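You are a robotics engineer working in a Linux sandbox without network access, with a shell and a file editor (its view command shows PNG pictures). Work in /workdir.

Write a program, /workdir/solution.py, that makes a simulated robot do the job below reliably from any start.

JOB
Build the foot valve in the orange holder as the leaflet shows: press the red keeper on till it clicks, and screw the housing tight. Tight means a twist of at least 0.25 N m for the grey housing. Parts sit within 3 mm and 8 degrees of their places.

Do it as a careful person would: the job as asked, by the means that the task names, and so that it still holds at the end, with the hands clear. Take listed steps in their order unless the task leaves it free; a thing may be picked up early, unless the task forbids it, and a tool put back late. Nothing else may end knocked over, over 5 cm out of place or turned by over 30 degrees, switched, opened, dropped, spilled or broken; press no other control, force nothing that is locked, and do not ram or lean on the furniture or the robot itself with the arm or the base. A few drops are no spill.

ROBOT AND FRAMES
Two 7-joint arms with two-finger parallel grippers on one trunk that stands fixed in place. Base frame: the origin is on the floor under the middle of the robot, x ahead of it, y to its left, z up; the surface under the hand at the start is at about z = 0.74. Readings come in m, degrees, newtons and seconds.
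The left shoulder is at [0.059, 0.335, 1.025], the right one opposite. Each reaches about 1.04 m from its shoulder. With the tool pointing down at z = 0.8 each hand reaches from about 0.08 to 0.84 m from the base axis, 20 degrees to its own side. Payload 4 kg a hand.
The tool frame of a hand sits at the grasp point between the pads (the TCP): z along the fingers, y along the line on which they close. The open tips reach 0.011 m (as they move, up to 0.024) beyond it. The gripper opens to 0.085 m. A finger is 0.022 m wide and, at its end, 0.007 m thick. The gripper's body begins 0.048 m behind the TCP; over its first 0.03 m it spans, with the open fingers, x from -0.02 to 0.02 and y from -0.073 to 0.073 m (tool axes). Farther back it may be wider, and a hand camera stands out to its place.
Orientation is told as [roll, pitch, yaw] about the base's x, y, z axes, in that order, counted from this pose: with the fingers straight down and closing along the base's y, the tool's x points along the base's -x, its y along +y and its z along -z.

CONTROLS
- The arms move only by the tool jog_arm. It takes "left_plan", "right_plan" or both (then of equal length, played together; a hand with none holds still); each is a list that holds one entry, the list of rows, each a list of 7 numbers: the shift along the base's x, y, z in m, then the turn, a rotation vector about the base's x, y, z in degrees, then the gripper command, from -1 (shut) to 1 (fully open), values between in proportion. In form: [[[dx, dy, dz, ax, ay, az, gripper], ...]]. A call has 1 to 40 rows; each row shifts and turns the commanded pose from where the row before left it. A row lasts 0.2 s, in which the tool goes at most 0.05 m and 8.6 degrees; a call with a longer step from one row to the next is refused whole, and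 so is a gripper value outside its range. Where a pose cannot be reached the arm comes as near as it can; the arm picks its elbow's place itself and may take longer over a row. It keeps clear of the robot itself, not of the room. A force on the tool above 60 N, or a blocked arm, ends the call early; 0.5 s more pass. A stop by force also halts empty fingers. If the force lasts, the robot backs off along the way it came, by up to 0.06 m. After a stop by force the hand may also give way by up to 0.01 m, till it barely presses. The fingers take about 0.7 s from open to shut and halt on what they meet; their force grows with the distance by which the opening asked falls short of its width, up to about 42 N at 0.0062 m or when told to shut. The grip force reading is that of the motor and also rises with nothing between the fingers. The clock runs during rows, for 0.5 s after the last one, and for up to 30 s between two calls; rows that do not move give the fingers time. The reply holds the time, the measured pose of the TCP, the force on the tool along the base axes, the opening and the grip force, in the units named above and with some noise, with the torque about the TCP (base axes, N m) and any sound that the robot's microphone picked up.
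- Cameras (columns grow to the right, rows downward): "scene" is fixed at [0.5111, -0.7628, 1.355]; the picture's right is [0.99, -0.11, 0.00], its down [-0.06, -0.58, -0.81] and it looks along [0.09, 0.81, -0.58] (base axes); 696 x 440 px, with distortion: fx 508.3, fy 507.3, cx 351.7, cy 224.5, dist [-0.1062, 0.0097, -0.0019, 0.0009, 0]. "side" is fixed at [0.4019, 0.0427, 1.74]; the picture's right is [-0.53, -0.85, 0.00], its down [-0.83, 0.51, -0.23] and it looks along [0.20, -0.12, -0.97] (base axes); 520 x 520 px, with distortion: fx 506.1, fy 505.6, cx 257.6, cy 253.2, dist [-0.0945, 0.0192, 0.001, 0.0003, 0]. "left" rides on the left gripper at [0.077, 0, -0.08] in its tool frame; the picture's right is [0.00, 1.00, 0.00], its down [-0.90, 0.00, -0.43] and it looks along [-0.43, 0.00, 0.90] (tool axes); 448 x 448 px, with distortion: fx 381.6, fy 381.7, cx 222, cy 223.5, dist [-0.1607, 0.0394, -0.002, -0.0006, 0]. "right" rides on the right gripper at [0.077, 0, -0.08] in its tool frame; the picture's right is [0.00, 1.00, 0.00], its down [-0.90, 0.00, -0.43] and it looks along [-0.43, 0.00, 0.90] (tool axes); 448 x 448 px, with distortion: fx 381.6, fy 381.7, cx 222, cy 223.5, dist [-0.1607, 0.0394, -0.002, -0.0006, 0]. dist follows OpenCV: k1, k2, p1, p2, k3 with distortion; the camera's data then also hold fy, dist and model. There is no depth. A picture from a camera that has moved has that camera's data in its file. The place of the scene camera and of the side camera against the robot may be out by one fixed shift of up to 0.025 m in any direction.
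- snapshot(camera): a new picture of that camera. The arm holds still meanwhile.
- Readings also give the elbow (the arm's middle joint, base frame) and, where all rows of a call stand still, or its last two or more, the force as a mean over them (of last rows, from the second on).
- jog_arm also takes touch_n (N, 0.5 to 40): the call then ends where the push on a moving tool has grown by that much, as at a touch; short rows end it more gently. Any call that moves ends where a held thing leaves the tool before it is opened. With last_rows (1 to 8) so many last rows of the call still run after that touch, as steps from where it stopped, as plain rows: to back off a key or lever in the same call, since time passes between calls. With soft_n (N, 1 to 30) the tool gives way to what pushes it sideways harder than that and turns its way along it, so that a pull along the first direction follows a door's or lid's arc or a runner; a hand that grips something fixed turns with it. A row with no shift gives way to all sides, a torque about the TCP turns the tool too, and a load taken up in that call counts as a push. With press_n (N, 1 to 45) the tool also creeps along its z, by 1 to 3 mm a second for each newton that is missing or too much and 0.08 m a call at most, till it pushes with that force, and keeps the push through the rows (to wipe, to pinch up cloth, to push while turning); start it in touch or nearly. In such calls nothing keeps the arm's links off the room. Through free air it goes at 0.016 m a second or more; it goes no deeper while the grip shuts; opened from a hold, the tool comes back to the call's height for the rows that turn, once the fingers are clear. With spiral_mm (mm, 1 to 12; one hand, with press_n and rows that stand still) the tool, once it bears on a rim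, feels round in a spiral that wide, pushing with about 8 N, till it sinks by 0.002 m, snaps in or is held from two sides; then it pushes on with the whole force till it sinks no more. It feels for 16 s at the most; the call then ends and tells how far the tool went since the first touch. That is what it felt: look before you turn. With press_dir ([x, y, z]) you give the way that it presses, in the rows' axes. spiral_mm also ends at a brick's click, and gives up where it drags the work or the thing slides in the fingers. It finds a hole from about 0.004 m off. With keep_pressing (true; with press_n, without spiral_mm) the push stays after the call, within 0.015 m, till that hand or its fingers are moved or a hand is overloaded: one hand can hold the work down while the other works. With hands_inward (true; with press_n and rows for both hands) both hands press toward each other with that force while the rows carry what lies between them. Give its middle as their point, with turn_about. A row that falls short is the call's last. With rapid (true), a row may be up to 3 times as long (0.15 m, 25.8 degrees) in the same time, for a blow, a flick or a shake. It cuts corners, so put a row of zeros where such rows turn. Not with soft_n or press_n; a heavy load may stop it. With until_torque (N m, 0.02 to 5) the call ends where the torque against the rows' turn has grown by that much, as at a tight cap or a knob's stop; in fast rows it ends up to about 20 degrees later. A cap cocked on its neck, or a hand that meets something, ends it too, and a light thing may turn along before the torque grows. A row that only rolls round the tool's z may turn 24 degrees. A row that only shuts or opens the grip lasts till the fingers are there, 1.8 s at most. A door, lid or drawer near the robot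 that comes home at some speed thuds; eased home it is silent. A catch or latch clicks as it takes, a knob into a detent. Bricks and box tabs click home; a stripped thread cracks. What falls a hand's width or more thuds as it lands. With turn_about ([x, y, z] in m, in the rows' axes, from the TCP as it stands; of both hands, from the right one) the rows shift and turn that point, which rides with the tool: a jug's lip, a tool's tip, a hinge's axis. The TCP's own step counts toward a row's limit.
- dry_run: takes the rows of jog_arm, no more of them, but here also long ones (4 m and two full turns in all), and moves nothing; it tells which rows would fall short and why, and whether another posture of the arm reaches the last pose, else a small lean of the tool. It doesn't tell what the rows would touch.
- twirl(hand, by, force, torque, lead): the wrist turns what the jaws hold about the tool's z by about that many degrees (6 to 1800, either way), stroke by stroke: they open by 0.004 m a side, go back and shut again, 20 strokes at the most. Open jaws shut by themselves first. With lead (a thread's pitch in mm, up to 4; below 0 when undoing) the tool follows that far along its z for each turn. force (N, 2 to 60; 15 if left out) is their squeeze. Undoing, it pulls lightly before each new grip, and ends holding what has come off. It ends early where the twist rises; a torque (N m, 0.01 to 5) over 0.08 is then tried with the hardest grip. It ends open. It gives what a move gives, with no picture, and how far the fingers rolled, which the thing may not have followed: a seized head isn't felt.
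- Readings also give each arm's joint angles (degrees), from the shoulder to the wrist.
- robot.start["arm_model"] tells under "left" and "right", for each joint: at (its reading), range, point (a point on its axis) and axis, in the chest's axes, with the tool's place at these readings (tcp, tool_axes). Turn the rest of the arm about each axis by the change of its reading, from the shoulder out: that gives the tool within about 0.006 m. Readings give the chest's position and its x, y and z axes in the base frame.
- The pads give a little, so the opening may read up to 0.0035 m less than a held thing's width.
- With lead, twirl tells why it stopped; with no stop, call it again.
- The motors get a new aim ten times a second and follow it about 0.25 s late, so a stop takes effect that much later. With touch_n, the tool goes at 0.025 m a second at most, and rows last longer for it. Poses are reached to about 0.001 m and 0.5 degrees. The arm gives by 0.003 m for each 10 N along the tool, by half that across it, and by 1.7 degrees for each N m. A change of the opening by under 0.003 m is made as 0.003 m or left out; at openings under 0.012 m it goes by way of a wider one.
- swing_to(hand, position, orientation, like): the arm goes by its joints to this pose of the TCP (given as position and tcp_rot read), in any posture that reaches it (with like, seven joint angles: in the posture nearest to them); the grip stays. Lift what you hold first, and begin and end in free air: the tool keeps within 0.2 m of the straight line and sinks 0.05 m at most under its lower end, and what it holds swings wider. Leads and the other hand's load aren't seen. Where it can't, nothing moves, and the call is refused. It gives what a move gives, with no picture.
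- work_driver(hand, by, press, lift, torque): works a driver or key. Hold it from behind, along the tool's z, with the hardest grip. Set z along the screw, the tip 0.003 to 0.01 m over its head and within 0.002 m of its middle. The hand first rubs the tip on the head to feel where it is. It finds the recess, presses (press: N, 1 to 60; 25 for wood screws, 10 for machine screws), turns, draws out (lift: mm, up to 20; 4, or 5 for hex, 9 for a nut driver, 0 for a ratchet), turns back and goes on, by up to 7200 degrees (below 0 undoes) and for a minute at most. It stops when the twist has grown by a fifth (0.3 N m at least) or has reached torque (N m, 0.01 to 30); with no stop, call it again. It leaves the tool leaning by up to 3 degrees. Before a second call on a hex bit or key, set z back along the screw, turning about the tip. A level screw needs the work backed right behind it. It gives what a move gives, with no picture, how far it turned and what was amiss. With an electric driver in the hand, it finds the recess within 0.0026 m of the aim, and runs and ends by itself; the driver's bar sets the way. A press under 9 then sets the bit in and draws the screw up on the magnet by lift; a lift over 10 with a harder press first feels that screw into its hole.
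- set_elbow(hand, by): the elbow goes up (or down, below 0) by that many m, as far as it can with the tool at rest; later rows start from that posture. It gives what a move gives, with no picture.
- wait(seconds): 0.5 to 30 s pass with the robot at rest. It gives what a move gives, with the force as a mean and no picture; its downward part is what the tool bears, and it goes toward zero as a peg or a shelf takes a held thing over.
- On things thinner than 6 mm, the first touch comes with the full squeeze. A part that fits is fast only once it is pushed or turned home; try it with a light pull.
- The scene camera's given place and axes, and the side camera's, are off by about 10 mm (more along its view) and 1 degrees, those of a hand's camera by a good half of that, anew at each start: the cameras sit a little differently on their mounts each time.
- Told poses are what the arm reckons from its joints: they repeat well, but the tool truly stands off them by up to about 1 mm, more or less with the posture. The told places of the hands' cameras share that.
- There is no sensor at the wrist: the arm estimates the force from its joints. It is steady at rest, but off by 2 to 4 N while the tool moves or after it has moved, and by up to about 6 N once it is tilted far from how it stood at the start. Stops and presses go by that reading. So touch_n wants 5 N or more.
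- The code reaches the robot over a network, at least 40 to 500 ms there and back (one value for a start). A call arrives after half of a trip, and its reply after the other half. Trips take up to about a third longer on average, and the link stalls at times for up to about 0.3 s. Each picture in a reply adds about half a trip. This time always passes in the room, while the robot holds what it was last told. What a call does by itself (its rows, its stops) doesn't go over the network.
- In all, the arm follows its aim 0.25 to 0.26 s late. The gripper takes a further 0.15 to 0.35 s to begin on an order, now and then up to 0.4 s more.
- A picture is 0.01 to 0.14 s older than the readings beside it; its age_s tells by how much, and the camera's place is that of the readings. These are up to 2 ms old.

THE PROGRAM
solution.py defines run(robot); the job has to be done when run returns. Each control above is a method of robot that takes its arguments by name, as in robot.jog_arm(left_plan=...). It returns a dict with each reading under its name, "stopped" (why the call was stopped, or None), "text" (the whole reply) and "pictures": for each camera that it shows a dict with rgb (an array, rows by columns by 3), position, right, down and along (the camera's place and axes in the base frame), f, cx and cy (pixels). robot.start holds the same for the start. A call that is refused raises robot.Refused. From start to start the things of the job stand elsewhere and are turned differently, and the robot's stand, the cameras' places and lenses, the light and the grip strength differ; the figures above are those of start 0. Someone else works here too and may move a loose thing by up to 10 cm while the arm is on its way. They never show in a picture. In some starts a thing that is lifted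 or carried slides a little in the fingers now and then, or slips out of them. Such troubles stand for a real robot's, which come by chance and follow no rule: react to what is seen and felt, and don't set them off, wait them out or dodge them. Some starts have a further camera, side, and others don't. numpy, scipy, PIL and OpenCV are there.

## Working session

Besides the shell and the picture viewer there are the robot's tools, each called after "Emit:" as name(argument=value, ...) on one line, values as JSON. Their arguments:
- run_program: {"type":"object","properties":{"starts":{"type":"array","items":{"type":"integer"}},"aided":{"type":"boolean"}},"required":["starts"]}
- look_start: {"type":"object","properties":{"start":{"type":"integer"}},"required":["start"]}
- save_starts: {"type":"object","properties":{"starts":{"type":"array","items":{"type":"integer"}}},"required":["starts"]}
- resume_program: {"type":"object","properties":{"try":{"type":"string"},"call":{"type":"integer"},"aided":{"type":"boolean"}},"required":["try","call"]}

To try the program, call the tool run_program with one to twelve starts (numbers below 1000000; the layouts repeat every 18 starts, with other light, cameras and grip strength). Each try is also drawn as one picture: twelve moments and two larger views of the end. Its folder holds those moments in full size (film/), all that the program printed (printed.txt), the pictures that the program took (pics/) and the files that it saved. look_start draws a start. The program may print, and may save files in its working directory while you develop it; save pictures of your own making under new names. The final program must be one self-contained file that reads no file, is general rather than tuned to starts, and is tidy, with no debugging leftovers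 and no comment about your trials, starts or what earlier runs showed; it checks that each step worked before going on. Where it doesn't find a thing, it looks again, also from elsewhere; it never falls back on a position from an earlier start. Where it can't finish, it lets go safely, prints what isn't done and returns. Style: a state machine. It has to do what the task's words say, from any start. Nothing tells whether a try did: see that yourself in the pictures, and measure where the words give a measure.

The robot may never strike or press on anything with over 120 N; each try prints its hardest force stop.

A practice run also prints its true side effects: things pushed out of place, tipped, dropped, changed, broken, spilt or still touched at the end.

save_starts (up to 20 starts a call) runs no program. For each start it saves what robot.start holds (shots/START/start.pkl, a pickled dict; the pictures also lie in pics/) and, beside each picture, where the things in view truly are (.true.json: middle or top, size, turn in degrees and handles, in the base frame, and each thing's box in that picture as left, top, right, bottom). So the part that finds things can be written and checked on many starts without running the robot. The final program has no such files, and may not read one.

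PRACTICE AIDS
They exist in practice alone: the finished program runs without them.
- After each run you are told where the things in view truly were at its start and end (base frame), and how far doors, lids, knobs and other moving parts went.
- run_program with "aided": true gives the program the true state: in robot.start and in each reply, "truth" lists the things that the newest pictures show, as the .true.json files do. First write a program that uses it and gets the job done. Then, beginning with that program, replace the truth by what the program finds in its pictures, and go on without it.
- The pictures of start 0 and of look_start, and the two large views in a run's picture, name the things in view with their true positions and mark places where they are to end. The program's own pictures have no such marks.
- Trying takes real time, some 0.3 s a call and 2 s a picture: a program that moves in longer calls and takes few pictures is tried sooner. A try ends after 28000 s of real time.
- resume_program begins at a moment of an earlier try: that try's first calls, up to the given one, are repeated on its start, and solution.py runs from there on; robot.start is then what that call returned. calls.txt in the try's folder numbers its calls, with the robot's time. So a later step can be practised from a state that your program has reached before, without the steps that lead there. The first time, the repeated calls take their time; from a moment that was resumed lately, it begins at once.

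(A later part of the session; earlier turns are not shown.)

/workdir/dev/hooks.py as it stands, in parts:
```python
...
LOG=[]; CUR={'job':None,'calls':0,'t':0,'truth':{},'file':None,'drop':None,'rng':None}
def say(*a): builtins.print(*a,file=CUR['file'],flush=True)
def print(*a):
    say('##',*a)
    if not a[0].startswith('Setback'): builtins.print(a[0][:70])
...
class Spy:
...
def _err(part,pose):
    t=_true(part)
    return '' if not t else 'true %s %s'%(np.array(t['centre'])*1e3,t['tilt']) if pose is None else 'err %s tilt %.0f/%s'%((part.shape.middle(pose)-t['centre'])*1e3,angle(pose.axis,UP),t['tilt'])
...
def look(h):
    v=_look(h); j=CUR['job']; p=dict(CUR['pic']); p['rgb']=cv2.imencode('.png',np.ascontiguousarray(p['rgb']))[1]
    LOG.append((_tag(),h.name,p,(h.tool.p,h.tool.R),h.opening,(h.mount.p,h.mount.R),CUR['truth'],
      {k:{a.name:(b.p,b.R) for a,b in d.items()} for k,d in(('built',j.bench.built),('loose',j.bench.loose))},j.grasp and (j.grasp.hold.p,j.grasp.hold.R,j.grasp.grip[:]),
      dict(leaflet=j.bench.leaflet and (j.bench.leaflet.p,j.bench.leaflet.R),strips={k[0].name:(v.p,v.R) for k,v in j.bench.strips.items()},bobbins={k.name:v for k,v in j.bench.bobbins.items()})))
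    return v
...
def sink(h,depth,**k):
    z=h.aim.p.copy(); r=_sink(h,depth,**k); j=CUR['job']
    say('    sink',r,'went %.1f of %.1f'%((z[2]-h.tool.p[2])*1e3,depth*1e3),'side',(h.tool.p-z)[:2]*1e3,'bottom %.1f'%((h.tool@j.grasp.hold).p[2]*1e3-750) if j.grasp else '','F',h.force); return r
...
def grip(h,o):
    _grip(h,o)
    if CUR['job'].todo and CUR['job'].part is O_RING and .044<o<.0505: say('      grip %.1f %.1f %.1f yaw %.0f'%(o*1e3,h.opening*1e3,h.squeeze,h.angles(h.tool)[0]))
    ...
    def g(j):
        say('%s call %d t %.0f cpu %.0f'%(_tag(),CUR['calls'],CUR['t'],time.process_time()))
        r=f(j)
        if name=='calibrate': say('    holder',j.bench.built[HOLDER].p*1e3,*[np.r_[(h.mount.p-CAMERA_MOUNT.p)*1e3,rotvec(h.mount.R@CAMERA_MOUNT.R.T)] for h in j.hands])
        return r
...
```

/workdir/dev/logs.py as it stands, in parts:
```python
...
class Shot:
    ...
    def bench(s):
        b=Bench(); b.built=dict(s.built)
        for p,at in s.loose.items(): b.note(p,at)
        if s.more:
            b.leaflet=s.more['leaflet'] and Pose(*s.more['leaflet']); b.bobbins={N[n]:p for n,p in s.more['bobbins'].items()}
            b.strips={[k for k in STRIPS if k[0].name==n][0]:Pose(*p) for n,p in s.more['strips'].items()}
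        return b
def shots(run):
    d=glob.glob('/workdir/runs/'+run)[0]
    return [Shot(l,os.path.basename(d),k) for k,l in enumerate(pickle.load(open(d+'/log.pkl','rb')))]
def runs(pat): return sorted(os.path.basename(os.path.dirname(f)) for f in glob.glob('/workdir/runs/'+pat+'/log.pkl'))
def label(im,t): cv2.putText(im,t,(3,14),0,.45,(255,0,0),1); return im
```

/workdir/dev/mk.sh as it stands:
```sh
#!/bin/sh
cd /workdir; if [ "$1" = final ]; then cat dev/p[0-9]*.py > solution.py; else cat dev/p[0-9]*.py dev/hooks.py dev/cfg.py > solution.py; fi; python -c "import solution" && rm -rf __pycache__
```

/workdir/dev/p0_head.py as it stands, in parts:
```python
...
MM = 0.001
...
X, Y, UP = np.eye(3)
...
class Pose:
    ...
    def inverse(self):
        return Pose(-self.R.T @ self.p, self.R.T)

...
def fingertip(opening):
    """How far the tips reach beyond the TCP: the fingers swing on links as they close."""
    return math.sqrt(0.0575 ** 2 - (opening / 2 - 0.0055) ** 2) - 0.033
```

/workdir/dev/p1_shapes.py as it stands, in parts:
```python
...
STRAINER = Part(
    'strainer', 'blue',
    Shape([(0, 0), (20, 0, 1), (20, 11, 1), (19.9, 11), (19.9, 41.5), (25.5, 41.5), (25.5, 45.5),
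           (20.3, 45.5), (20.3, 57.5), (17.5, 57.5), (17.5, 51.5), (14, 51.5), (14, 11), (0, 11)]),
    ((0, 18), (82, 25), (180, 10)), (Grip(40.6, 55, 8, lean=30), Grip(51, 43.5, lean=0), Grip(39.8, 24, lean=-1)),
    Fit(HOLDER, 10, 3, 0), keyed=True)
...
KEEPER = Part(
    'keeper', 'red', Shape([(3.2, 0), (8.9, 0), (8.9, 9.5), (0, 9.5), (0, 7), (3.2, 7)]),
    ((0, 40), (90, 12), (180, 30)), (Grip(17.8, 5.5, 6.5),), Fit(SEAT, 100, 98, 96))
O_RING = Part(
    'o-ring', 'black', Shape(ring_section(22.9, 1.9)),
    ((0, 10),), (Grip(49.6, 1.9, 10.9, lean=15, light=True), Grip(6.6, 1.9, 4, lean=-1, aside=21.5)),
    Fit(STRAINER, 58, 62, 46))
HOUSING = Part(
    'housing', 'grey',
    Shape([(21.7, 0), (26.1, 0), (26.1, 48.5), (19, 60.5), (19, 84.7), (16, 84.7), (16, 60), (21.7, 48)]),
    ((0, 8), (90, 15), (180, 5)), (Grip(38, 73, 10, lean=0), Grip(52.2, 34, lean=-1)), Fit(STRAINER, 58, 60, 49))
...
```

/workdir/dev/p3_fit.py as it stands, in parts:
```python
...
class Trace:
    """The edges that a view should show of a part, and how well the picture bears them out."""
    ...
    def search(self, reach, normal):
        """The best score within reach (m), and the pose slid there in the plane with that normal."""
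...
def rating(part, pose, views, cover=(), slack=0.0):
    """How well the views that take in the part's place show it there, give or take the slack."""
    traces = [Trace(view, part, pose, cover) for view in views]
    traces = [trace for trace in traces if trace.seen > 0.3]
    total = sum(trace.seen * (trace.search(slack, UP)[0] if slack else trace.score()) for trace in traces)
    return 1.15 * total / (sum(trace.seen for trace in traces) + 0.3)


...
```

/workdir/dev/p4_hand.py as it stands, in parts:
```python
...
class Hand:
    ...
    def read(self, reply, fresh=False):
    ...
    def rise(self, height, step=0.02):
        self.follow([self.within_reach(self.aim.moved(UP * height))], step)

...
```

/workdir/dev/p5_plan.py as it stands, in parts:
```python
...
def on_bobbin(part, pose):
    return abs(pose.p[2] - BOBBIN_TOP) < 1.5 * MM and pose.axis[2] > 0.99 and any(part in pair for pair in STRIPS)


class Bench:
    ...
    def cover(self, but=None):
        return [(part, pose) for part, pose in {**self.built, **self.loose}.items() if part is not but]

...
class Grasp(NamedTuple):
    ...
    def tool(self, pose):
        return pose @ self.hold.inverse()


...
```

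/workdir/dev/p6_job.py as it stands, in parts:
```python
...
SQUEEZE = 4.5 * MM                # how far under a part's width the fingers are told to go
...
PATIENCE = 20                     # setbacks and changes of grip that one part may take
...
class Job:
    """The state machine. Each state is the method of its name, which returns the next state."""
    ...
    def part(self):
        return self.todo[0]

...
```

View /workdir/runs/042_start244/film.png

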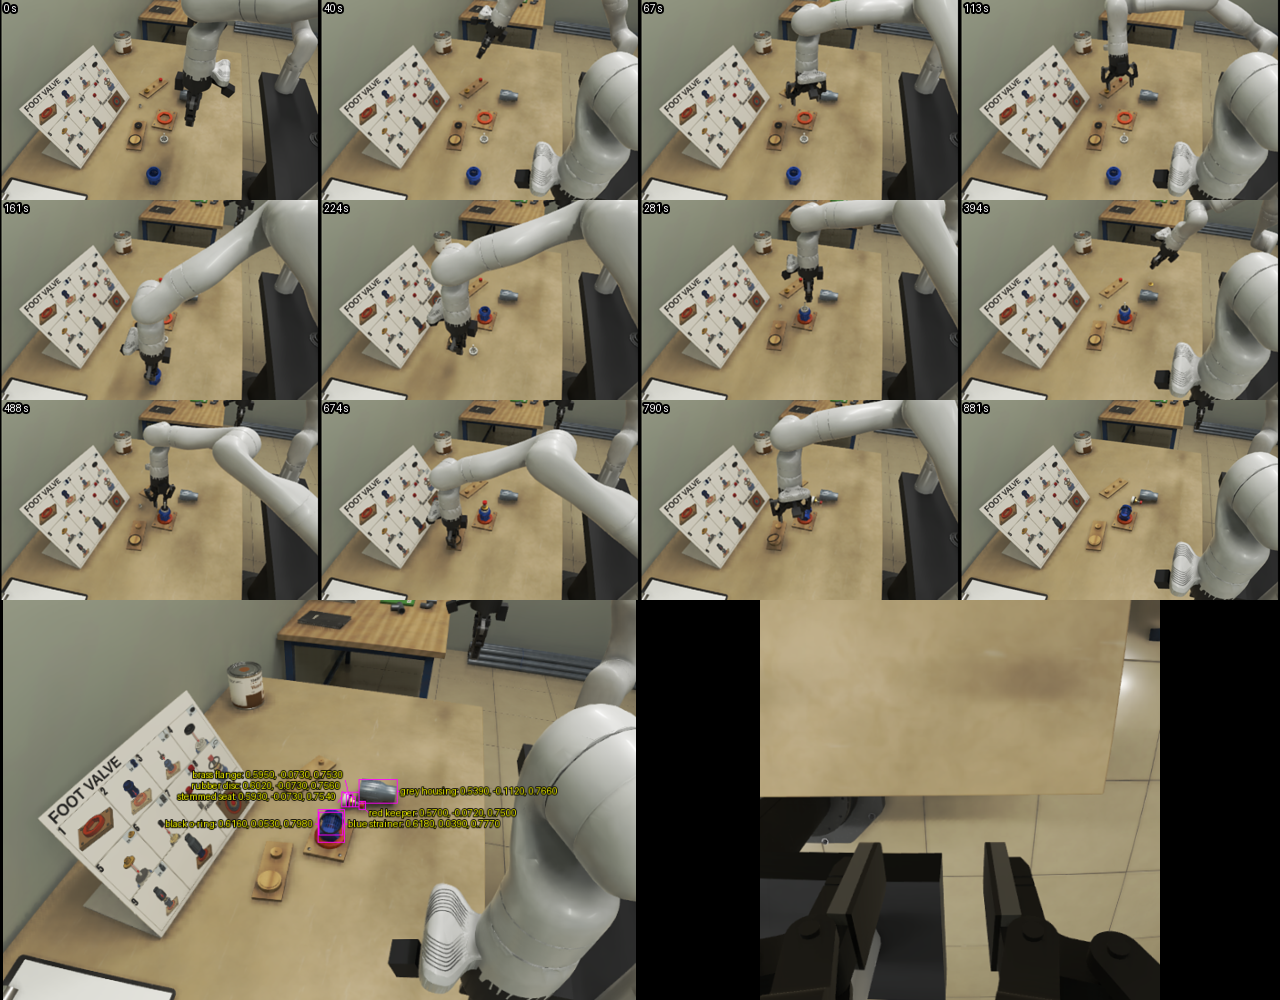

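```bash
cd /workdir; cat dev/lib.py | sed -n 1,40p | cut -c1-200; cat > /tmp/v.py <<'E'
exec(open('/workdir/dev/logs.py').read())
S=shots(sys.argv[1]); ims=[label(cv2.imdecode(S[int(k)]._p['rgb'],1).copy(),k+' '+S[int(k)].tag) for k in sys.argv[2:]]
while len(ims)%3: ims.append(ims[0]*0)
cv2.imwrite('/tmp/v.png',np.vstack([np.hstack(ims[i:i+3]) for i in range(0,len(ims),3)])[...,::-1])
E
python /tmp/v.py 042_start244 88 89 90 97 99 101
```

```text
import pickle,sys,glob,json,os
_src=''.join(open('/workdir/dev/'+f).read() for f in sorted(os.listdir('/workdir/dev')) if f[0]=='p' and f[1].isdigit() and f.endswith('.py'))
exec(compile(_src,'solution_src','exec'))
def rot_of(rpy): return Rotation.from_euler('xyz',rpy,degrees=True).as_matrix()@POINTING_DOWN
def overlay(view,items,half=80,sc=4,centre=None,flip=False):
    c=view.project(items[0][1](np.array([0,0,items[0][0].height/2]))) if centre is None else np.array(centre)
    M=np.array([[sc,0,-(c[0]-half)*sc],[0,sc,-(c[1]-half)*sc]],float); n=int(2*half*sc)
    im=cv2.warpAffine(np.ascontiguousarray(view.rgb[...,::-1]),M,(n,n),flags=cv2.INTER_CUBIC)
    for shape,pose in items:
        idx,border=shape.edges(pose.inverse()(view.camera.p)); P=pose(shape.middles[idx])
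        ok=view.shows(P); uv=view.project(P)@M[:,:2].T+M[:,2]
        for q,b,o in zip(uv,border,ok):
            if o: cv2.circle(im,(int(round(q[0])),int(round(q[1]))),1,(0,255,0) if b else (255,0,255),-1)
    return im[::-1,::-1].copy() if flip else im
def grid(ims,cols,size=None):
    if size: ims=[cv2.resize(i,(size,size),interpolation=cv2.INTER_AREA) for i in ims]
    H=max(i.shape[0] for i in ims); W=max(i.shape[1] for i in ims); rows=(len(ims)+cols-1)//cols
    M=np.zeros((rows*H,cols*W,3),np.uint8)
    for k,i in enumerate(ims): M[k//cols*H:k//cols*H+i.shape[0],k%cols*W:k%cols*W+i.shape[1]]=i
    return M
```

View /tmp/v.png

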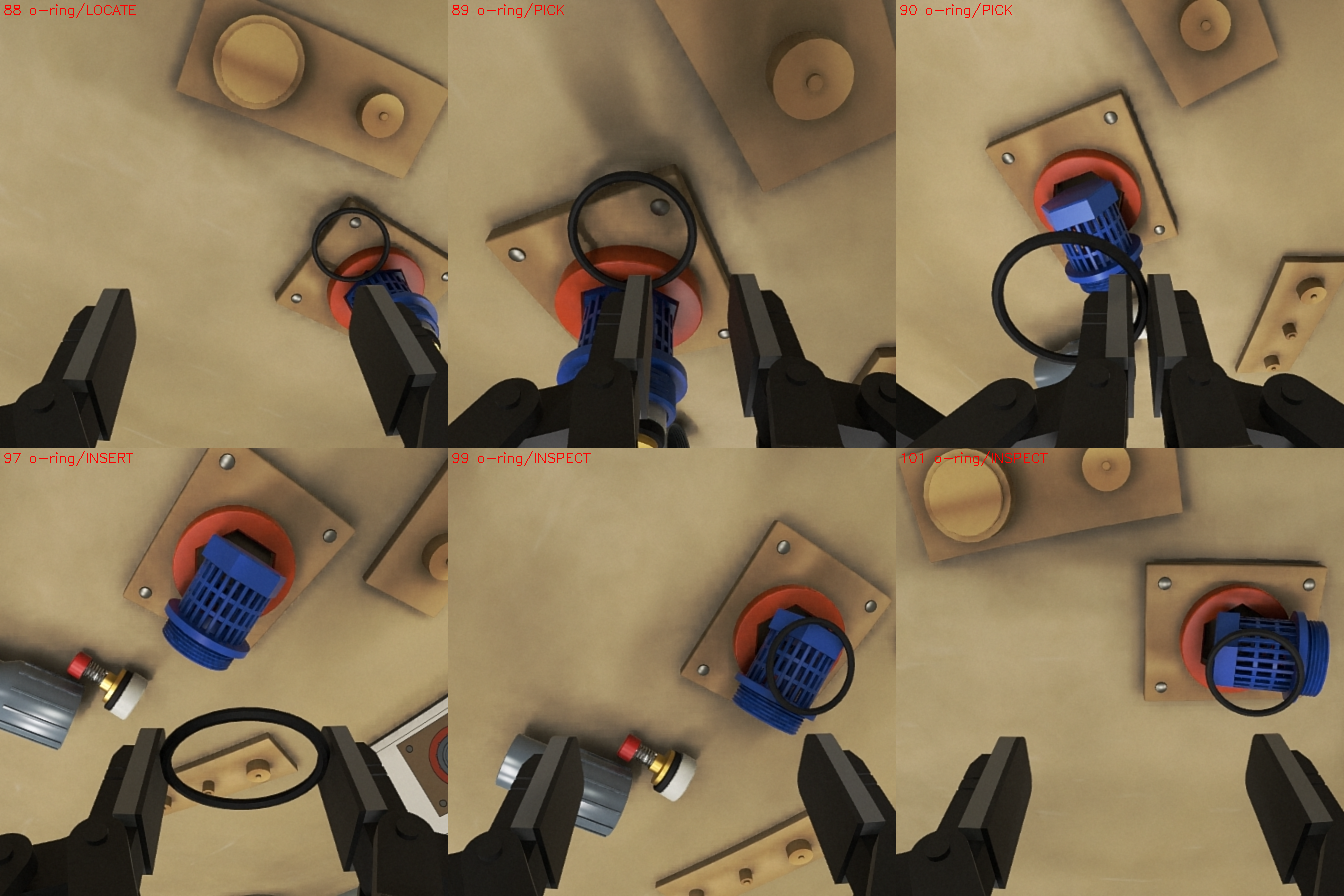

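```bash
cd /workdir; awk '/FORCED DROP at \[721/{p=1} p' runs/042_start244/trace.txt | grep '      grip' | head -12; echo; awk '/^o-ring\/LOCATE/{p=1} p' runs/042_start242/trace.txt | grep -v '^o-ring/' | grep -v '      grip' | cut -c1-120 | sed -n 7,60p; grep -m3 -A3 "found no way" runs/042_start248/trace.txt | cut -c1-260;  grep -B3 -m1 "found no way" runs/042_start248/trace.txt | cut -c1-330; grep -B2 HELD runs/042_start255/trace.txt | cut -c1-260
```

```text
      grip 46.1 49.6 11.3 yaw 312
      grip 46.1 49.2 10.1 yaw 317
      grip 46.1 48.0 5.5 yaw 321
      grip 46.1 48.8 9.3 yaw 326
      grip 46.1 49.6 10.3 yaw 331
      grip 46.1 50.0 12.8 yaw 335
      grip 46.1 48.4 8.3 yaw 321
      grip 48.0 48.4 0.3 yaw 321

    FORCED DROP at [628.2 210.7 896.6]
## Setback with the o-ring: it slipped from the fingers
    find #82 o-ring ('1.29', [625.0, 211.0, 750.0], 18) err [ 0.5 -0.6  0.3] tilt 18/19
    plan left w 6.6  open 25 [ 60.2 -16.   -9. ] phi 0
    sink False went 27.4 of 27.2 side [0.3 0.8]  F [ 0.2 -0.9  2.3]
    closed 24.8 force 0.0 calls 2
## Setback with the o-ring: the fingers get no hold on it
    find #85 o-ring ('1.37', [625.0, 213.0, 750.0], 17) err [ 0.1 -0.7  0.6] tilt 17/18
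    plan left w 6.6  open 16 [300.5   9.9  -8.4] phi 5
    sink False went 25.8 of 26.4 side [1.  0.2]  F [1.7 0.3 1.5]
    closed 15.6 force 0.0 calls 2
## Setback with the o-ring: the fingers get no hold on it
    find #88 o-ring ('1.31', [631.0, 204.0, 754.0], 25) err [-0.3  1.3  0.9] tilt 25/22
    plan left w 6.6  open 25 [274.   15.1   0. ] phi 10
    sink False went 22.8 of 23.3 side [ 0.6 -0.2]  F [-0.8 -1.1  1.2]
    closed 24.5 force 0.1 calls 2
## Setback with the o-ring: the fingers get no hold on it
    find #91 o-ring ('1.30', [631.0, 206.0, 752.0], 26) err [-0.3  0.1 -0.3] tilt 26/24
    plan left w 6.6  open 16 [232.6  14.1  18.1] phi 5
    sink False went 21.2 of 21.9 side [0.3 0.5]  F [ 1.8 -1.3  0.3]
    closed 16.0 force 0.1 calls 2
## Setback with the o-ring: the fingers get no hold on it
    swing
    swing
    find #110 o-ring None 
    find #110 o-ring None 
## Setback with the o-ring: it is not found
    swing
    swing
    find #128 o-ring ('0.90', [633.0, 205.0, 752.0], 0) 
    find #130 o-ring ('1.37', [633.0, 206.0, 752.0], 24) err [0.2 0.4 0.1] tilt 24/24
    plan left w 6.6  open 25 [253.5   7.8   5.9] phi 15
    sink False went 21.1 of 21.0 side [0.5 0.5]  F [ 0.2 -2.  -0.9]
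    closed 24.8 force 0.0 calls 2
## Setback with the o-ring: the fingers get no hold on it
    find #133 o-ring ('1.33', [630.0, 201.0, 755.0], 24) err [-0.5  0.8  0.6] tilt 24/22
    plan left w 6.6  open 25 [ 85.3 -19.4   0. ] phi 5
## Setback with the o-ring: it is not where it was
    find #136 o-ring ('1.21', [631.0, 200.0, 753.0], 21) err [-0.3  0.3 -0.5] tilt 21/22
    plan left w 6.6  open 16 [212.5  25.7  17.8] phi 15
    sink False went 22.0 of 21.7 side [-0.8 -0.1]  F [-0.1 -2.4  1.7]
    closed 5.3 force 39.9 calls 1
    in-hand #138 1.22 [-0.1 -1.2 -0.1] [ 0.2  0.9 -0.9] err [-1.4 -0.7 -0.5] tilt 20/21
    in-hand #139 1.33 [ 0.1 -0.   0.1] [ 0.2  0.6 -0.9] err [-0.4  0.8 -1.1] tilt 7/6
    sink False went 8.2 of 10.0 side [ 0.1 -1.3] bottom 13.3 F [-0.4 -3.   3.9]
    find #141 o-ring ('0.97', [695.0, 386.0, 761.0], 0) err [-0.6  2.6  0.9] tilt 0/24
    plan left w 49.6  open 68 [120.   0.   0.] phi 0
    sink False went 16.6 of 16.6 side [-0.  -0.2]  F [-0.5 -1.6 -0.5]
    closed 48.5 force 0.8 calls 23
    in-hand #143 0.78 [1.3 0.1 1. ] [ 0. -7. -0.] err [-3.6  3.9 -0.3] tilt 7/22
    in-hand #144 0.76 [ 0.5 -0.   0.4] [-0.  -3.1 -0.1] err [-2.9  3.9 -1.2] tilt 3/15
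    refine #144 strainer 1.19 moved [-0.9 -0.1 -0. ] at [-0.2 -0.3 -0. ] tilt 0.0 err [-0.4  0.2 -0.2] tilt 0/0
    sink False went 17.2 of 16.5 side [-0.1  0.2] bottom 53.2 F [ 0.5 -1.2  0.9]
    sink True went 1.3 of 11.0 side [0.3 0.1] bottom 52.7 F [ 0.2 -1.3  1.4]
## Setback with the flange: it found no way there; nothing moved
flange/RECOVER call 352 t 595 cpu 143
    in-hand #81 1.62 [ 0. -0.  0.] [ 0.  -0.2 -0.2] err [ 0.1 -0.   0.5] tilt 180/180
flange/SET_DOWN call 353 t 595 cpu 143
--
## Setback with the flange: it found no way there; nothing moved
flange/RECOVER call 356 t 597 cpu 143
    in-hand #82 1.64 [-0.  0. -0.] [-0. -0.  0.] err [0.2 0.2 0.2] tilt 180/180
flange/INSERT call 357 t 597 cpu 143
--
## Setback with the flange: it found no way there; nothing moved
flange/RECOVER call 360 t 599 cpu 143
    in-hand #83 1.64 [ 0. -0.  0.] [ 0.  -0.  -0.1] err [0.2 0.2 0.2] tilt 180/180
flange/SET_DOWN call 361 t 599 cpu 143
flange/INSERT call 349 t 591 cpu 143
flange/SET_DOWN call 349 t 591 cpu 143
    dry: left hand would fall short: row 4, 5, 6 (row 4: joint 7 at its end (1 is at the shoulder); short by 0.076 m and 32.0 degrees; another posture of the arm reaches the last pose)
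## Setback with the flange: it found no way there; nothing moved
    in-hand #46 1.92 [ 0.2 -0.   0.1] [ 0.  -0.6  0. ] err [ 0.  -0.9 -0.3] tilt 1/0
flange/INSERT call 202 t 409 cpu 49
    HELD [ 1.8 -1.7  8.8] [-3.4  0.9 -0.2] at [481.4 129.5 838.8] [241.9 -86.6   0.8] F [-3.5 -0.8 23.2] [82.4, 81.9, 42.3, 79.7, 28.6, 78.4, -135.1] time: 416.8 left_position: [0.4814, 0.1295, 0.8388] left_tcp_rot: [13.6, 86.5, -104.5] left_ft_force: [-3.5, -
## Setback with the flange: the left arm was held up
flange/RECOVER call 204 t 417 cpu 49
    HELD [-0.6  2.  -8.8] [ 3.1 -0.6  0.2] at [480.8 131.5 845. ] [242.1 -89.6  -0.1] F [-0.5 -1.8  1.6] [82.6, 83.3, 42.9, 79.2, 29.4, 80.2, -134.4] time: 418.5 left_position: [0.4808, 0.1315, 0.845] left_tcp_rot: [-15.3, 89.6, -133.2] left_ft_force: [-0.5, -
```

```bash
cd /workdir; ls runs/015_start0/pics | grep png; python - <<'E'
import cv2,glob,numpy as np
fs=sorted(glob.glob('/workdir/runs/015_start0/pics/*left.png'))[5:11]
ims=[cv2.imread(f)[150:,70:370] for f in fs]
cv2.imwrite('/tmp/v.png',np.vstack([np.hstack(ims[:3]),np.hstack(ims[3:6])]))
E
```

```text
000_left.png
000_right.png
000_scene.png
000_side.png
007_left.png
013_left.png
019_left.png
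023_left.png
025_left.png
029_left.png
031_left.png
033_left.png
037_left.png
040_left.png
043_left.png
045_left.png
047_left.png
049_left.png
```

View /tmp/v.png

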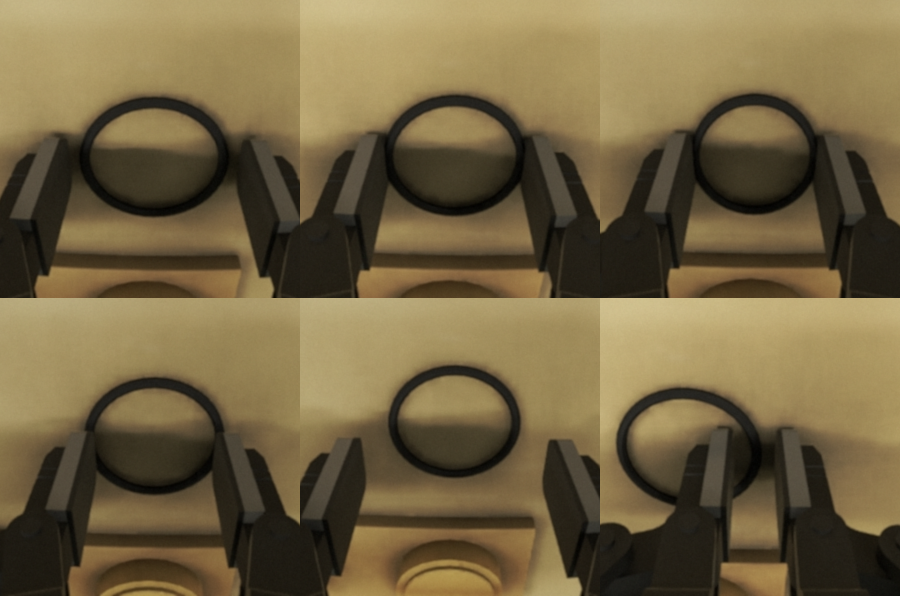

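```bash
cd /workdir; awk '/find #116/{p=1} p' runs/037_start249/trace.txt | grep -v '^o-ring' | head -24 | cut -c1-110; grep -h -B3 -A12 "plan .* w 49.6.*\[.* -\?[1-9][0-9]*\.[0-9]* .*\] phi" runs/042_start253/trace.txt | cut -c1-110 | head -40; python /tmp/v.py 037_start249 116 117 118 
```

```text
    find #116 o-ring ('1.24', [660.0, 136.0, 751.0], 23) err [-0.6 -0.1  0.7] tilt 23/160
    plan left w 49.6  open 68 [196.1  13.2   0. ] phi 10
    sink False went 24.3 of 25.0 side [-0.8  0.7]  F [0.  0.8 0.6]
      grip 46.1 49.0 9.8 yaw 201
      grip 48.6 49.3 0.2 yaw 201
      grip 48.5 49.3 0.0 yaw 201
      grip 48.4 49.0 2.1 yaw 201
      grip 48.5 49.0 0.7 yaw 201
    closed 49.0 force 0.7 calls 11
    in-hand #118 0.12 [-0.3 -0.1 -0.3] [0.  0.2 0. ] err [  1.   -0.5 125.7] tilt 23/160
## Setback with the o-ring: it is not between the fingers
    find #120 o-ring ('1.18', [659.0, 137.0, 750.0], 23) err [-0.6 -0.2 -0.5] tilt 23/160
    plan left w 49.6  open 68 [205.6  13.1   0. ] phi 10
    sink False went 25.3 of 24.9 side [0.3 0.2]  F [-0.6  0.1 -0.3]
      grip 46.1 49.0 11.8 yaw 201
      grip 48.6 49.0 5.3 yaw 201
      grip 48.7 49.0 1.6 yaw 201
      grip 48.8 49.0 10.0 yaw 201
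      grip 48.9 49.0 1.8 yaw 201
      grip 49.0 49.0 3.7 yaw 201
      grip 49.1 49.0 0.9 yaw 201
    closed 49.0 force 0.9 calls 15
    in-hand #122 0.12 [ 0.1 -0.1  0.1] [-0.  -0.3 -0. ] err [  1.7   0.6 124. ] tilt 23/156
## Setback with the o-ring: it is not between the fingers
o-ring/LOCATE call 471 t 761 cpu 101
    find #97 o-ring ('1.13', [519.0, -50.0, 805.0], 12) err [-0.2 -0.4  0.5] tilt 12/14
o-ring/PICK call 477 t 765 cpu 106
    plan left w 49.6  open 68 [215.8  37.1  -3.2] phi 25
    sink False went 24.0 of 24.6 side [ 0.4 -0.5]  F [ 0.  -0.2  2.1]
      grip 46.1 49.5 9.8 yaw 201
      grip 46.1 49.9 8.3 yaw 206
      grip 46.1 49.5 10.8 yaw 211
      grip 46.1 49.5 7.7 yaw 216
      grip 46.1 49.5 15.5 yaw 221
      grip 46.1 50.7 10.8 yaw 226
      grip 46.1 48.8 6.5 yaw 216
      grip 48.4 49.5 2.0 yaw 216
      grip 48.5 49.5 1.1 yaw 216
      grip 48.6 49.1 1.5 yaw 216
      grip 48.7 49.1 1.0 yaw 216
```

View /tmp/v.png

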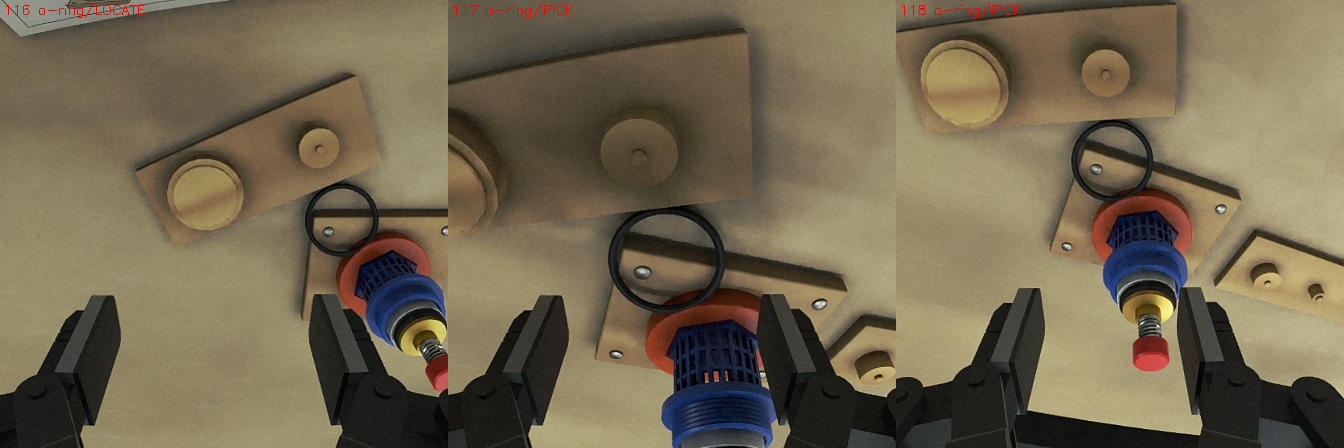

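```bash
cd /workdir; grep -n -A1 "find #116" runs/037_start249/trace.txt | cut -c1-80; cat > dev/cfg.py <<'E'
RESUME=('037_start249',117); UPTO='o-ring'; PATIENCE=6
_pw=proper_ways
def proper_ways(part,rest): return [w for w in _pw(part,rest) if not w[1].aside]
_co=Job.close_on
def co(j,g):
    if on_bobbin(j.part,j.bench.loose[j.part]): return _co(j,g)
    h=g.hand; h.grip(.045)
    for k in range(6):
        h.rise(.003,.002); h.look(); say('   up',h.tool.p[2]*1e3,h.opening,h.squeeze,_err(O_RING,None))
    h.sink(.018)
Job.close_on=co
E
sh dev/mk.sh
```

```text
175:    find #116 o-ring ('1.24', [660.0, 136.0, 751.0], 23) err [-0.6 -0.1  0.7
176-o-ring/PICK call 488 t 770 cpu 149
```

Emit:
resume_program(try="037_start249", call=488, aided=true)

```text
start 249: the program ran to its end; ended at 891 s after 75 calls; force stops 0; side effects: none; picture: runs/043_start249/film.png
truly, at the start (base frame, m): blue strainer middle [0.502, 0.276, 0.769], turned -74.0 degrees; stemmed seat middle [0.53, -0.021, 0.764], turned 165.0 degrees; rubber disc middle [0.712, 0.159, 0.761], turned -66.0 degrees; brass flange middle [0.608, -0.009, 0.764], turned -92.0 degrees; steel spring middle [0.643, -0.26, 0.747], turned -31.0 degrees; black o-ring middle [0.682, 0.228, 0.761], turned -66.0 degrees; red keeper middle [0.605, -0.119, 0.764], turned -92.0 degrees; grey housing middle [0.75, -0.181, 0.766], turned 124.0 degrees; short bobbin strip middle [0.697, 0.193, 0.751], turned -66.0 degrees; long bobbin strip middle [0.606, -0.064, 0.751], turned -92.0 degrees
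truly, at the end (base frame, m): blue strainer middle [0.618, 0.1, 0.779], turned -90.0 degrees; stemmed seat middle [0.618, 0.1, 0.826], turned 165.0 degrees; rubber disc middle [0.618, 0.1, 0.816], turned -66.0 degrees; brass flange middle [0.618, 0.1, 0.824], turned -92.0 degrees; steel spring middle [0.619, 0.1, 0.836], turned -30.0 degrees; black o-ring middle [0.66, 0.139, 0.75], turned 56.0 degrees; red keeper middle [0.618, 0.1, 0.85], turned -91.0 degrees; grey housing middle [0.75, -0.181, 0.766], turned 124.0 degrees; short bobbin strip middle [0.698, 0.193, 0.751], turned -66.0 degrees; foot valve leaflet middle [0.9, 0.138, 0.873], turned -83.0 degrees; long bobbin strip middle [0.606, -0.064, 0.751], turned -92.0 degrees
Not done: o-ring
```

```bash
cd /workdir; grep -v '^o-ring' runs/043_start249/trace.txt | cut -c1-150 | head -50
```

```text
    find #2 o-ring ('1.25', [660.0, 136.0, 751.0], 24) err [-0.6  0.1  0.7] tilt 24/160
    plan left w 49.6  open 68 [198.8  13.9   0. ] phi 10
    sink False went 25.8 of 25.5 side [0.1 0. ]  F [-0.3 -0.8  0. ]
      grip 45.0 49.0 16.4 yaw 205
   up 766.7 0.0476 10.6 true [663. 136. 751.] 162
    stop: stopped in row 3 (left hand): the held thing left the tool; the commanded pose is now the measured one @ [671.7 142.1 771.4]
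## Setback with the o-ring: it slipped from the fingers
    find #6 o-ring ('1.18', [663.0, 139.0, 749.0], 20) err [-1.   0.1 -0.1] tilt 20/162
    plan left w 49.6  open 68 [206.7   9.8   0. ] phi 10
    sink False went 23.4 of 22.4 side [-0.6 -0.4]  F [-0.4 -0.6  0.5]
      grip 45.0 48.3 12.5 yaw 202
   up 765.5 0.0479 9.5 true [663. 138. 751.] 162
    stop: stopped in row 3 (left hand): the held thing left the tool; the commanded pose is now the measured one @ [669.8 141.4 767.6]
## Setback with the o-ring: it slipped from the fingers
    stop: stopped in row 4 (left hand): the held thing left the tool; the commanded pose is now the measured one @ [670.2 141.2 783.4]
## Setback with the o-ring: it slipped from the fingers
    find #10 o-ring ('1.22', [662.0, 139.0, 750.0], 20) err [0.  0.3 0.8] tilt 20/162
    plan left w 49.6  open 68 [205.2   9.8  -0. ] phi 10
    sink False went 22.3 of 22.6 side [ 0.1 -0.3]  F [ 0.3 -1.  -0.9]
      grip 45.0 48.3 11.6 yaw 202
    stop: stopped in row 3 (left hand): the held thing left the tool; the commanded pose is now the measured one @ [669.4 141.4 766.8]
## Setback with the o-ring: it slipped from the fingers
    stop: stopped in row 4 (left hand): the held thing left the tool; the commanded pose is now the measured one @ [669.3 141.4 781.8]
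## Setback with the o-ring: it slipped from the fingers
    find #13 o-ring ('1.22', [660.0, 139.0, 749.0], 22) err [-0.7  0.2  0.5] tilt 22/161
    plan left w 49.6  open 68 [206.9  11.5   0. ] phi 10
    sink False went 23.5 of 23.8 side [-0.1  0.1]  F [ 0.1 -0.1 -0.1]
      grip 45.0 48.3 12.9 yaw 204
   up 766.0 0.0479 9.8 true [661. 139. 751.] 161
    stop: stopped in row 3 (left hand): the held thing left the tool; the commanded pose is now the measured one @ [667.8 141.6 769.4]
## Setback with the o-ring: it slipped from the fingers
    stop: stopped in row 3 (left hand): the held thing left the tool; the commanded pose is now the measured one @ [667.2 142.  843.9]
## Setback while clearing away: it slipped from the fingers
## Not done: o-ring
```

```bash
cd /workdir; grep -A1 "find #82 o-ring" runs/042_start242/trace.txt | cut -c1-80;  grep -B1 -A3 "tilt 5/176" runs/042_start256/trace.txt | cut -c1-100; cat > dev/cfg.py <<'E'
RESUME=('042_start242',83); UPTO='o-ring'; PATIENCE=4
_co=Job.close_on
def co(j,g):
    h=g.hand
    if g.grip.aside:
        h.look(); say('   before #%d'%(len(LOG)-1),'tips',h.tool(UP*fingertip(.0066))*1e3,'wall',j.bench.loose[O_RING].inverse()(h.tool(UP*fingertip(.0066)))*1e3,_err(O_RING,j.bench.loose[O_RING]))
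        h.grip(.0066-SQUEEZE); h.look(); say('   after',h.opening,h.squeeze,_err(O_RING,j.bench.loose[O_RING]))
    return _co(j,g)
Job.close_on=co
E
sh dev/mk.sh
```

```text
    find #82 o-ring ('1.29', [625.0, 211.0, 750.0], 18) err [ 0.5 -0.6  0.3] til
o-ring/PICK call 393 t 618 cpu 86
o-ring/LOCATE call 457 t 831 cpu 117
    find #96 o-ring ('1.29', [620.0, 10.0, 752.0], 5) err [-0.4  0.1  1. ] tilt 5/176
    find #98 o-ring ('1.16', [620.0, 10.0, 752.0], 0) err [0.2 0.1 0.9] tilt 0/176
o-ring/PICK call 469 t 844 cpu 123
    plan left w 6.6  open 25 [270.   5.   0.] phi 5
```

Emit:
resume_program(try="042_start242", call=393, aided=true)

```text
start 242: the program ran to its end; ended at 800 s after 139 calls; force stops 0; side effects: none; picture: runs/044_start242/film.png
truly, at the start (base frame, m): blue strainer middle [0.576, 0.031, 0.769], turned 48.0 degrees; stemmed seat middle [0.578, 0.368, 0.764], turned 45.0 degrees; rubber disc middle [0.676, 0.31, 0.761], turned -101.0 degrees; brass flange middle [0.703, 0.048, 0.764], turned -93.0 degrees; steel spring middle [0.652, -0.051, 0.746], turned 88.0 degrees; black o-ring middle [0.69, 0.384, 0.761], turned -101.0 degrees; red keeper middle [0.698, -0.062, 0.764], turned -93.0 degrees; grey housing middle [0.457, 0.083, 0.766], turned 152.0 degrees; short bobbin strip middle [0.683, 0.347, 0.751], turned -101.0 degrees; long bobbin strip middle [0.7, -0.007, 0.751], turned -93.0 degrees
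truly, at the end (base frame, m): blue strainer middle [0.618, 0.15, 0.779], turned 30.0 degrees; stemmed seat middle [0.619, 0.15, 0.826], turned 45.0 degrees; rubber disc middle [0.619, 0.15, 0.816], turned -100.0 degrees; brass flange middle [0.619, 0.15, 0.824], turned 161.0 degrees; steel spring middle [0.62, 0.15, 0.836], turned 74.0 degrees; black o-ring middle [0.341, 0.3, 0.742], turned -17.0 degrees; red keeper middle [0.619, 0.15, 0.85], turned -92.0 degrees; grey housing middle [0.457, 0.083, 0.766], turned 152.0 degrees; short bobbin strip middle [0.683, 0.347, 0.751], turned -100.0 degrees
Not done: o-ring
```

```bash
cd /workdir; grep -v '^o-ring' runs/044_start242/trace.txt | grep -v '      grip' | cut -c1-150 | head -40; python /tmp/v.py 044_start242 $(grep -o "before #[0-9]*" runs/044_start242/trace.txt | head -3 | tr -dc '0-9\n' | awk '{printf "%d %d ",$1,$1+1}')
```

```text
    find #2 o-ring ('1.30', [625.0, 211.0, 751.0], 18) err [ 0.3 -0.9  0.5] tilt 18/19
    plan left w 6.6  open 25 [254.9   7.6   0. ] phi 11
    sink False went 17.5 of 17.5 side [ 0.6 -0.6]  F [ 1.2 -0.3  1.5]
   before #4 tips [646.4 204.7 751.1] wall [21.3 -6.2  0.5] err [0.4 0.2 0.5] tilt 18/19
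   after 0.0027 37.2 err [ 2.4  8.2 -2.5] tilt 18/25
    closed 24.8 force 0.1 calls 2
## Setback with the o-ring: the fingers get no hold on it
    find #7 o-ring ('1.34', [623.0, 205.0, 753.0], 25) err [-0.3  1.   1.3] tilt 25/22
    plan left w 6.6  open 25 [294.9  21.6 -12. ] phi 0
    sink False went 33.1 of 32.6 side [ 0.1 -0.3]  F [ 0.2 -0.7  1.2]
   before #9 tips [642.  213.1 747.2] wall [  9.8 -19.2   0.1] err [-0.   0.8  1.3] tilt 25/22
   after 0.0056 40.7 err [-0.   0.8  1.3] tilt 25/21
    closed 5.6 force 40.5 calls 1
    stop: stopped in row 1 (left hand): the held thing left the tool; the commanded pose is now the measured one @ [642.7 223.4 788.3]
## Setback with the o-ring: it slipped from the fingers
    find #12 o-ring None true [340. 299. 742.] 0
    find #14 o-ring None true [340. 299. 742.] 0
## Setback with the o-ring: it is not where it seemed to be
    swing
    swing
    find #32 o-ring ('1.45', [341.0, 299.0, 742.0], 0) 
    find #34 o-ring ('1.41', [341.0, 299.0, 742.0], 0) err [ 0.8 -0.3 -0.1] tilt 0/0
    plan left w 6.6  open 25 [165.  20.  -0.] phi 20
    sink False went 12.0 of 11.6 side [-0.1  0.4]  F [ 0.  -0.9 -0.2]
   before #36 tips [327.9 280.2 743.1] wall [-12.8 -18.3   3.1] err [ 0.6 -0.4 -0.1] tilt 0/0
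   after 0.0027 37.5 err [-0.4 -1.4 -0.1] tilt 0/0
    closed 24.8 force 0.1 calls 2
## Setback with the o-ring: the fingers get no hold on it
## Not done: o-ring
```

View /tmp/v.png

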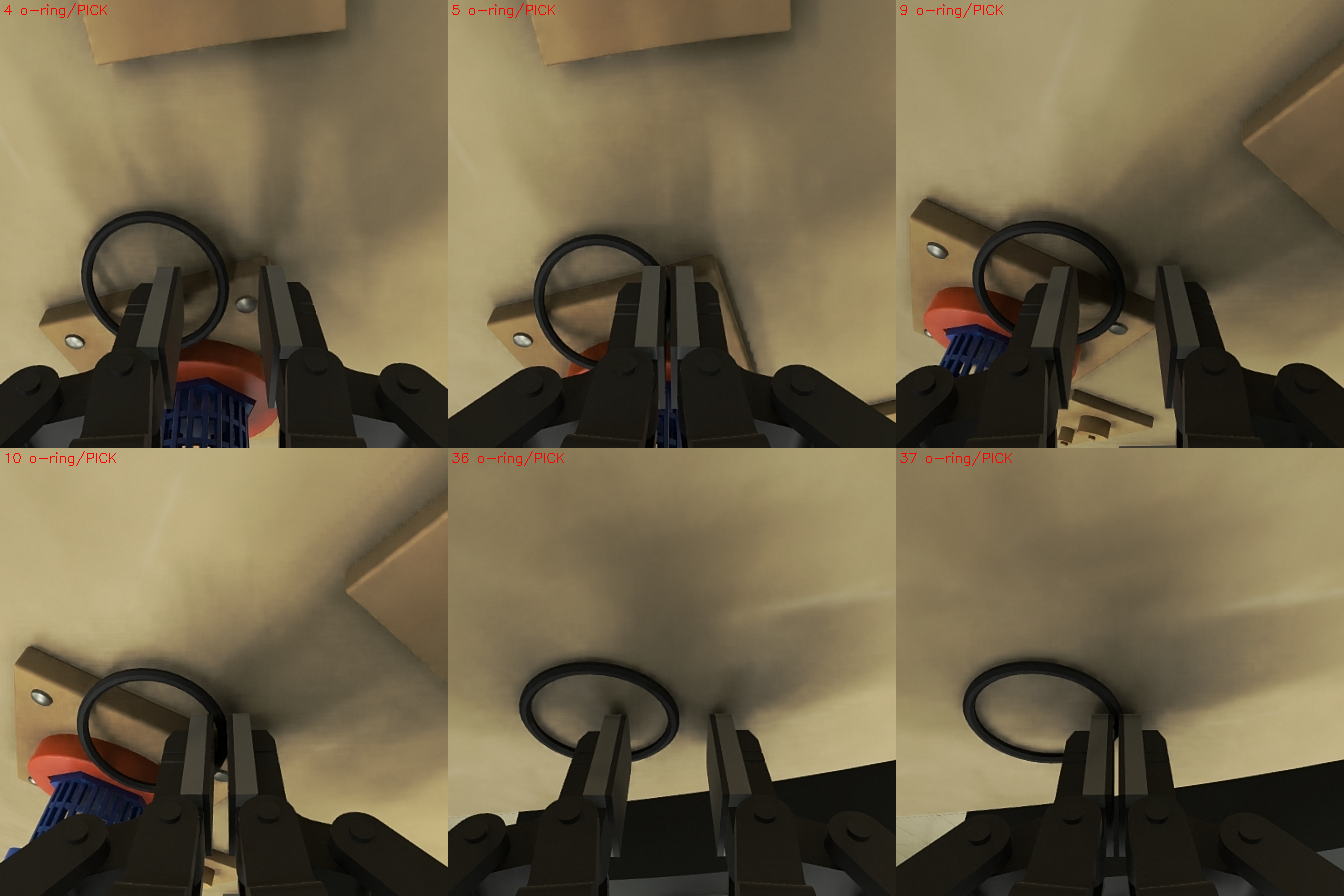

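```bash
cd /workdir; cat > dev/intact.py <<'E'
exec(open('/workdir/dev/logs.py').read())
import collections; R=collections.defaultdict(list)
for run in runs(sys.argv[1]):
    S=shots(run); k=0
    while k<len(S)-1:
        a,b=S[k],S[k+1]
        if a.state=='INSPECT' and b.state=='INSPECT' and a.part is not STRAINER:
            bench=a.bench(); V=[a.view,b.view]
            for p in [STRAINER]+([KEEPER] if a.part is O_RING else []):
                r=rating(p,bench.built[p],V,bench.cover(p),1.5*MM); R[a.part.name,p.name].append((round(r,2),run[:3]+run[9:],k))
            k+=1
        k+=1
for k,v in R.items(): v.sort(); print(k,len(v),'median',v[len(v)//2][0],v[:4])
E
python dev/intact.py '0[34][247]*'
```

```text
('seat', 'strainer') 38 median 1.49 [(np.float64(1.35), '032228', 35), (np.float64(1.36), '042252', 30), (np.float64(1.4), '032224', 31), (np.float64(1.42), '032230', 30)]
('disc', 'strainer') 38 median 1.58 [(np.float64(1.39), '032228', 42), (np.float64(1.44), '042252', 37), (np.float64(1.48), '032223', 37), (np.float64(1.48), '032224', 38)]
('flange', 'strainer') 37 median 1.54 [(np.float64(1.4), '032228', 49), (np.float64(1.44), '034238', 71), (np.float64(1.45), '037250', 51), (np.float64(1.46), '034241', 84)]
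('spring', 'strainer') 37 median 1.5 [(np.float64(1.35), '042252', 68), (np.float64(1.39), '032228', 56), (np.float64(1.42), '037245', 52), (np.float64(1.43), '032231', 51)]
('keeper', 'strainer') 37 median 1.52 [(np.float64(1.36), '042252', 75), (np.float64(1.39), '032228', 63), (np.float64(1.4), '037250', 65), (np.float64(1.43), '032224', 59)]
('o-ring', 'strainer') 41 median 1.33 [(np.float64(0.74), '042244', 100), (np.float64(0.83), '042244', 98), (np.float64(1.18), '032228', 70), (np.float64(1.23), '042253', 100)]
('o-ring', 'keeper') 41 median 1.38 [(np.float64(0.08), '042244', 98), (np.float64(0.09), '042244', 100), (np.float64(1.07), '042253', 92), (np.float64(1.19), '032226', 65)]
('housing', 'strainer') 31 median 0.0 [(0.0, '032223', 82), (0.0, '032224', 78), (0.0, '032225', 78), (0.0, '032226', 77)]
```

```bash
cd /workdir; cat > dev/intact2.py <<'E'
exec(open('/workdir/dev/logs.py').read())
out=[]
for run in runs(sys.argv[1]):
    for a in shots(run):
        if a.state=='INSERT' and a.part in(HOUSING,O_RING) and a.hold:
            b=a.bench(); cover=b.cover(KEEPER)+[(a.part,a.tool@a.hold)]
            t=Trace(a.view,KEEPER,b.built[KEEPER],cover); out.append((a.part.name[0],round(t.seen,1),round(float(t.search(2*MM,UP)[0]),1)))
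import collections; print(sorted(collections.Counter(out).items()))
E
python dev/intact2.py '0[34][247]*'
```

```text
[(('h', np.float64(1.0), 1.5), 5), (('h', np.float64(1.0), 1.6), 23), (('o', np.float64(0.6), 1.2), 2), (('o', np.float64(0.7), 1.1), 2), (('o', np.float64(0.7), 1.2), 4), (('o', np.float64(0.7), 1.3), 2), (('o', np.float64(0.8), 1.1), 2), (('o', np.float64(0.8), 1.2), 2), (('o', np.float64(0.8), 1.3), 5), (('o', np.float64(0.8), 1.4), 1), (('o', np.float64(0.8), 1.5), 2), (('o', np.float64(0.8), 1.6), 2), (('o', np.float64(0.9), 0.1), 1), (('o', np.float64(0.9), 1.2), 1), (('o', np.float64(0.9), 1.3), 2), (('o', np.float64(0.9), 1.4), 2), (('o', np.float64(0.9), 1.5), 5), (('o', np.float64(1.0), 1.5), 2)]
```

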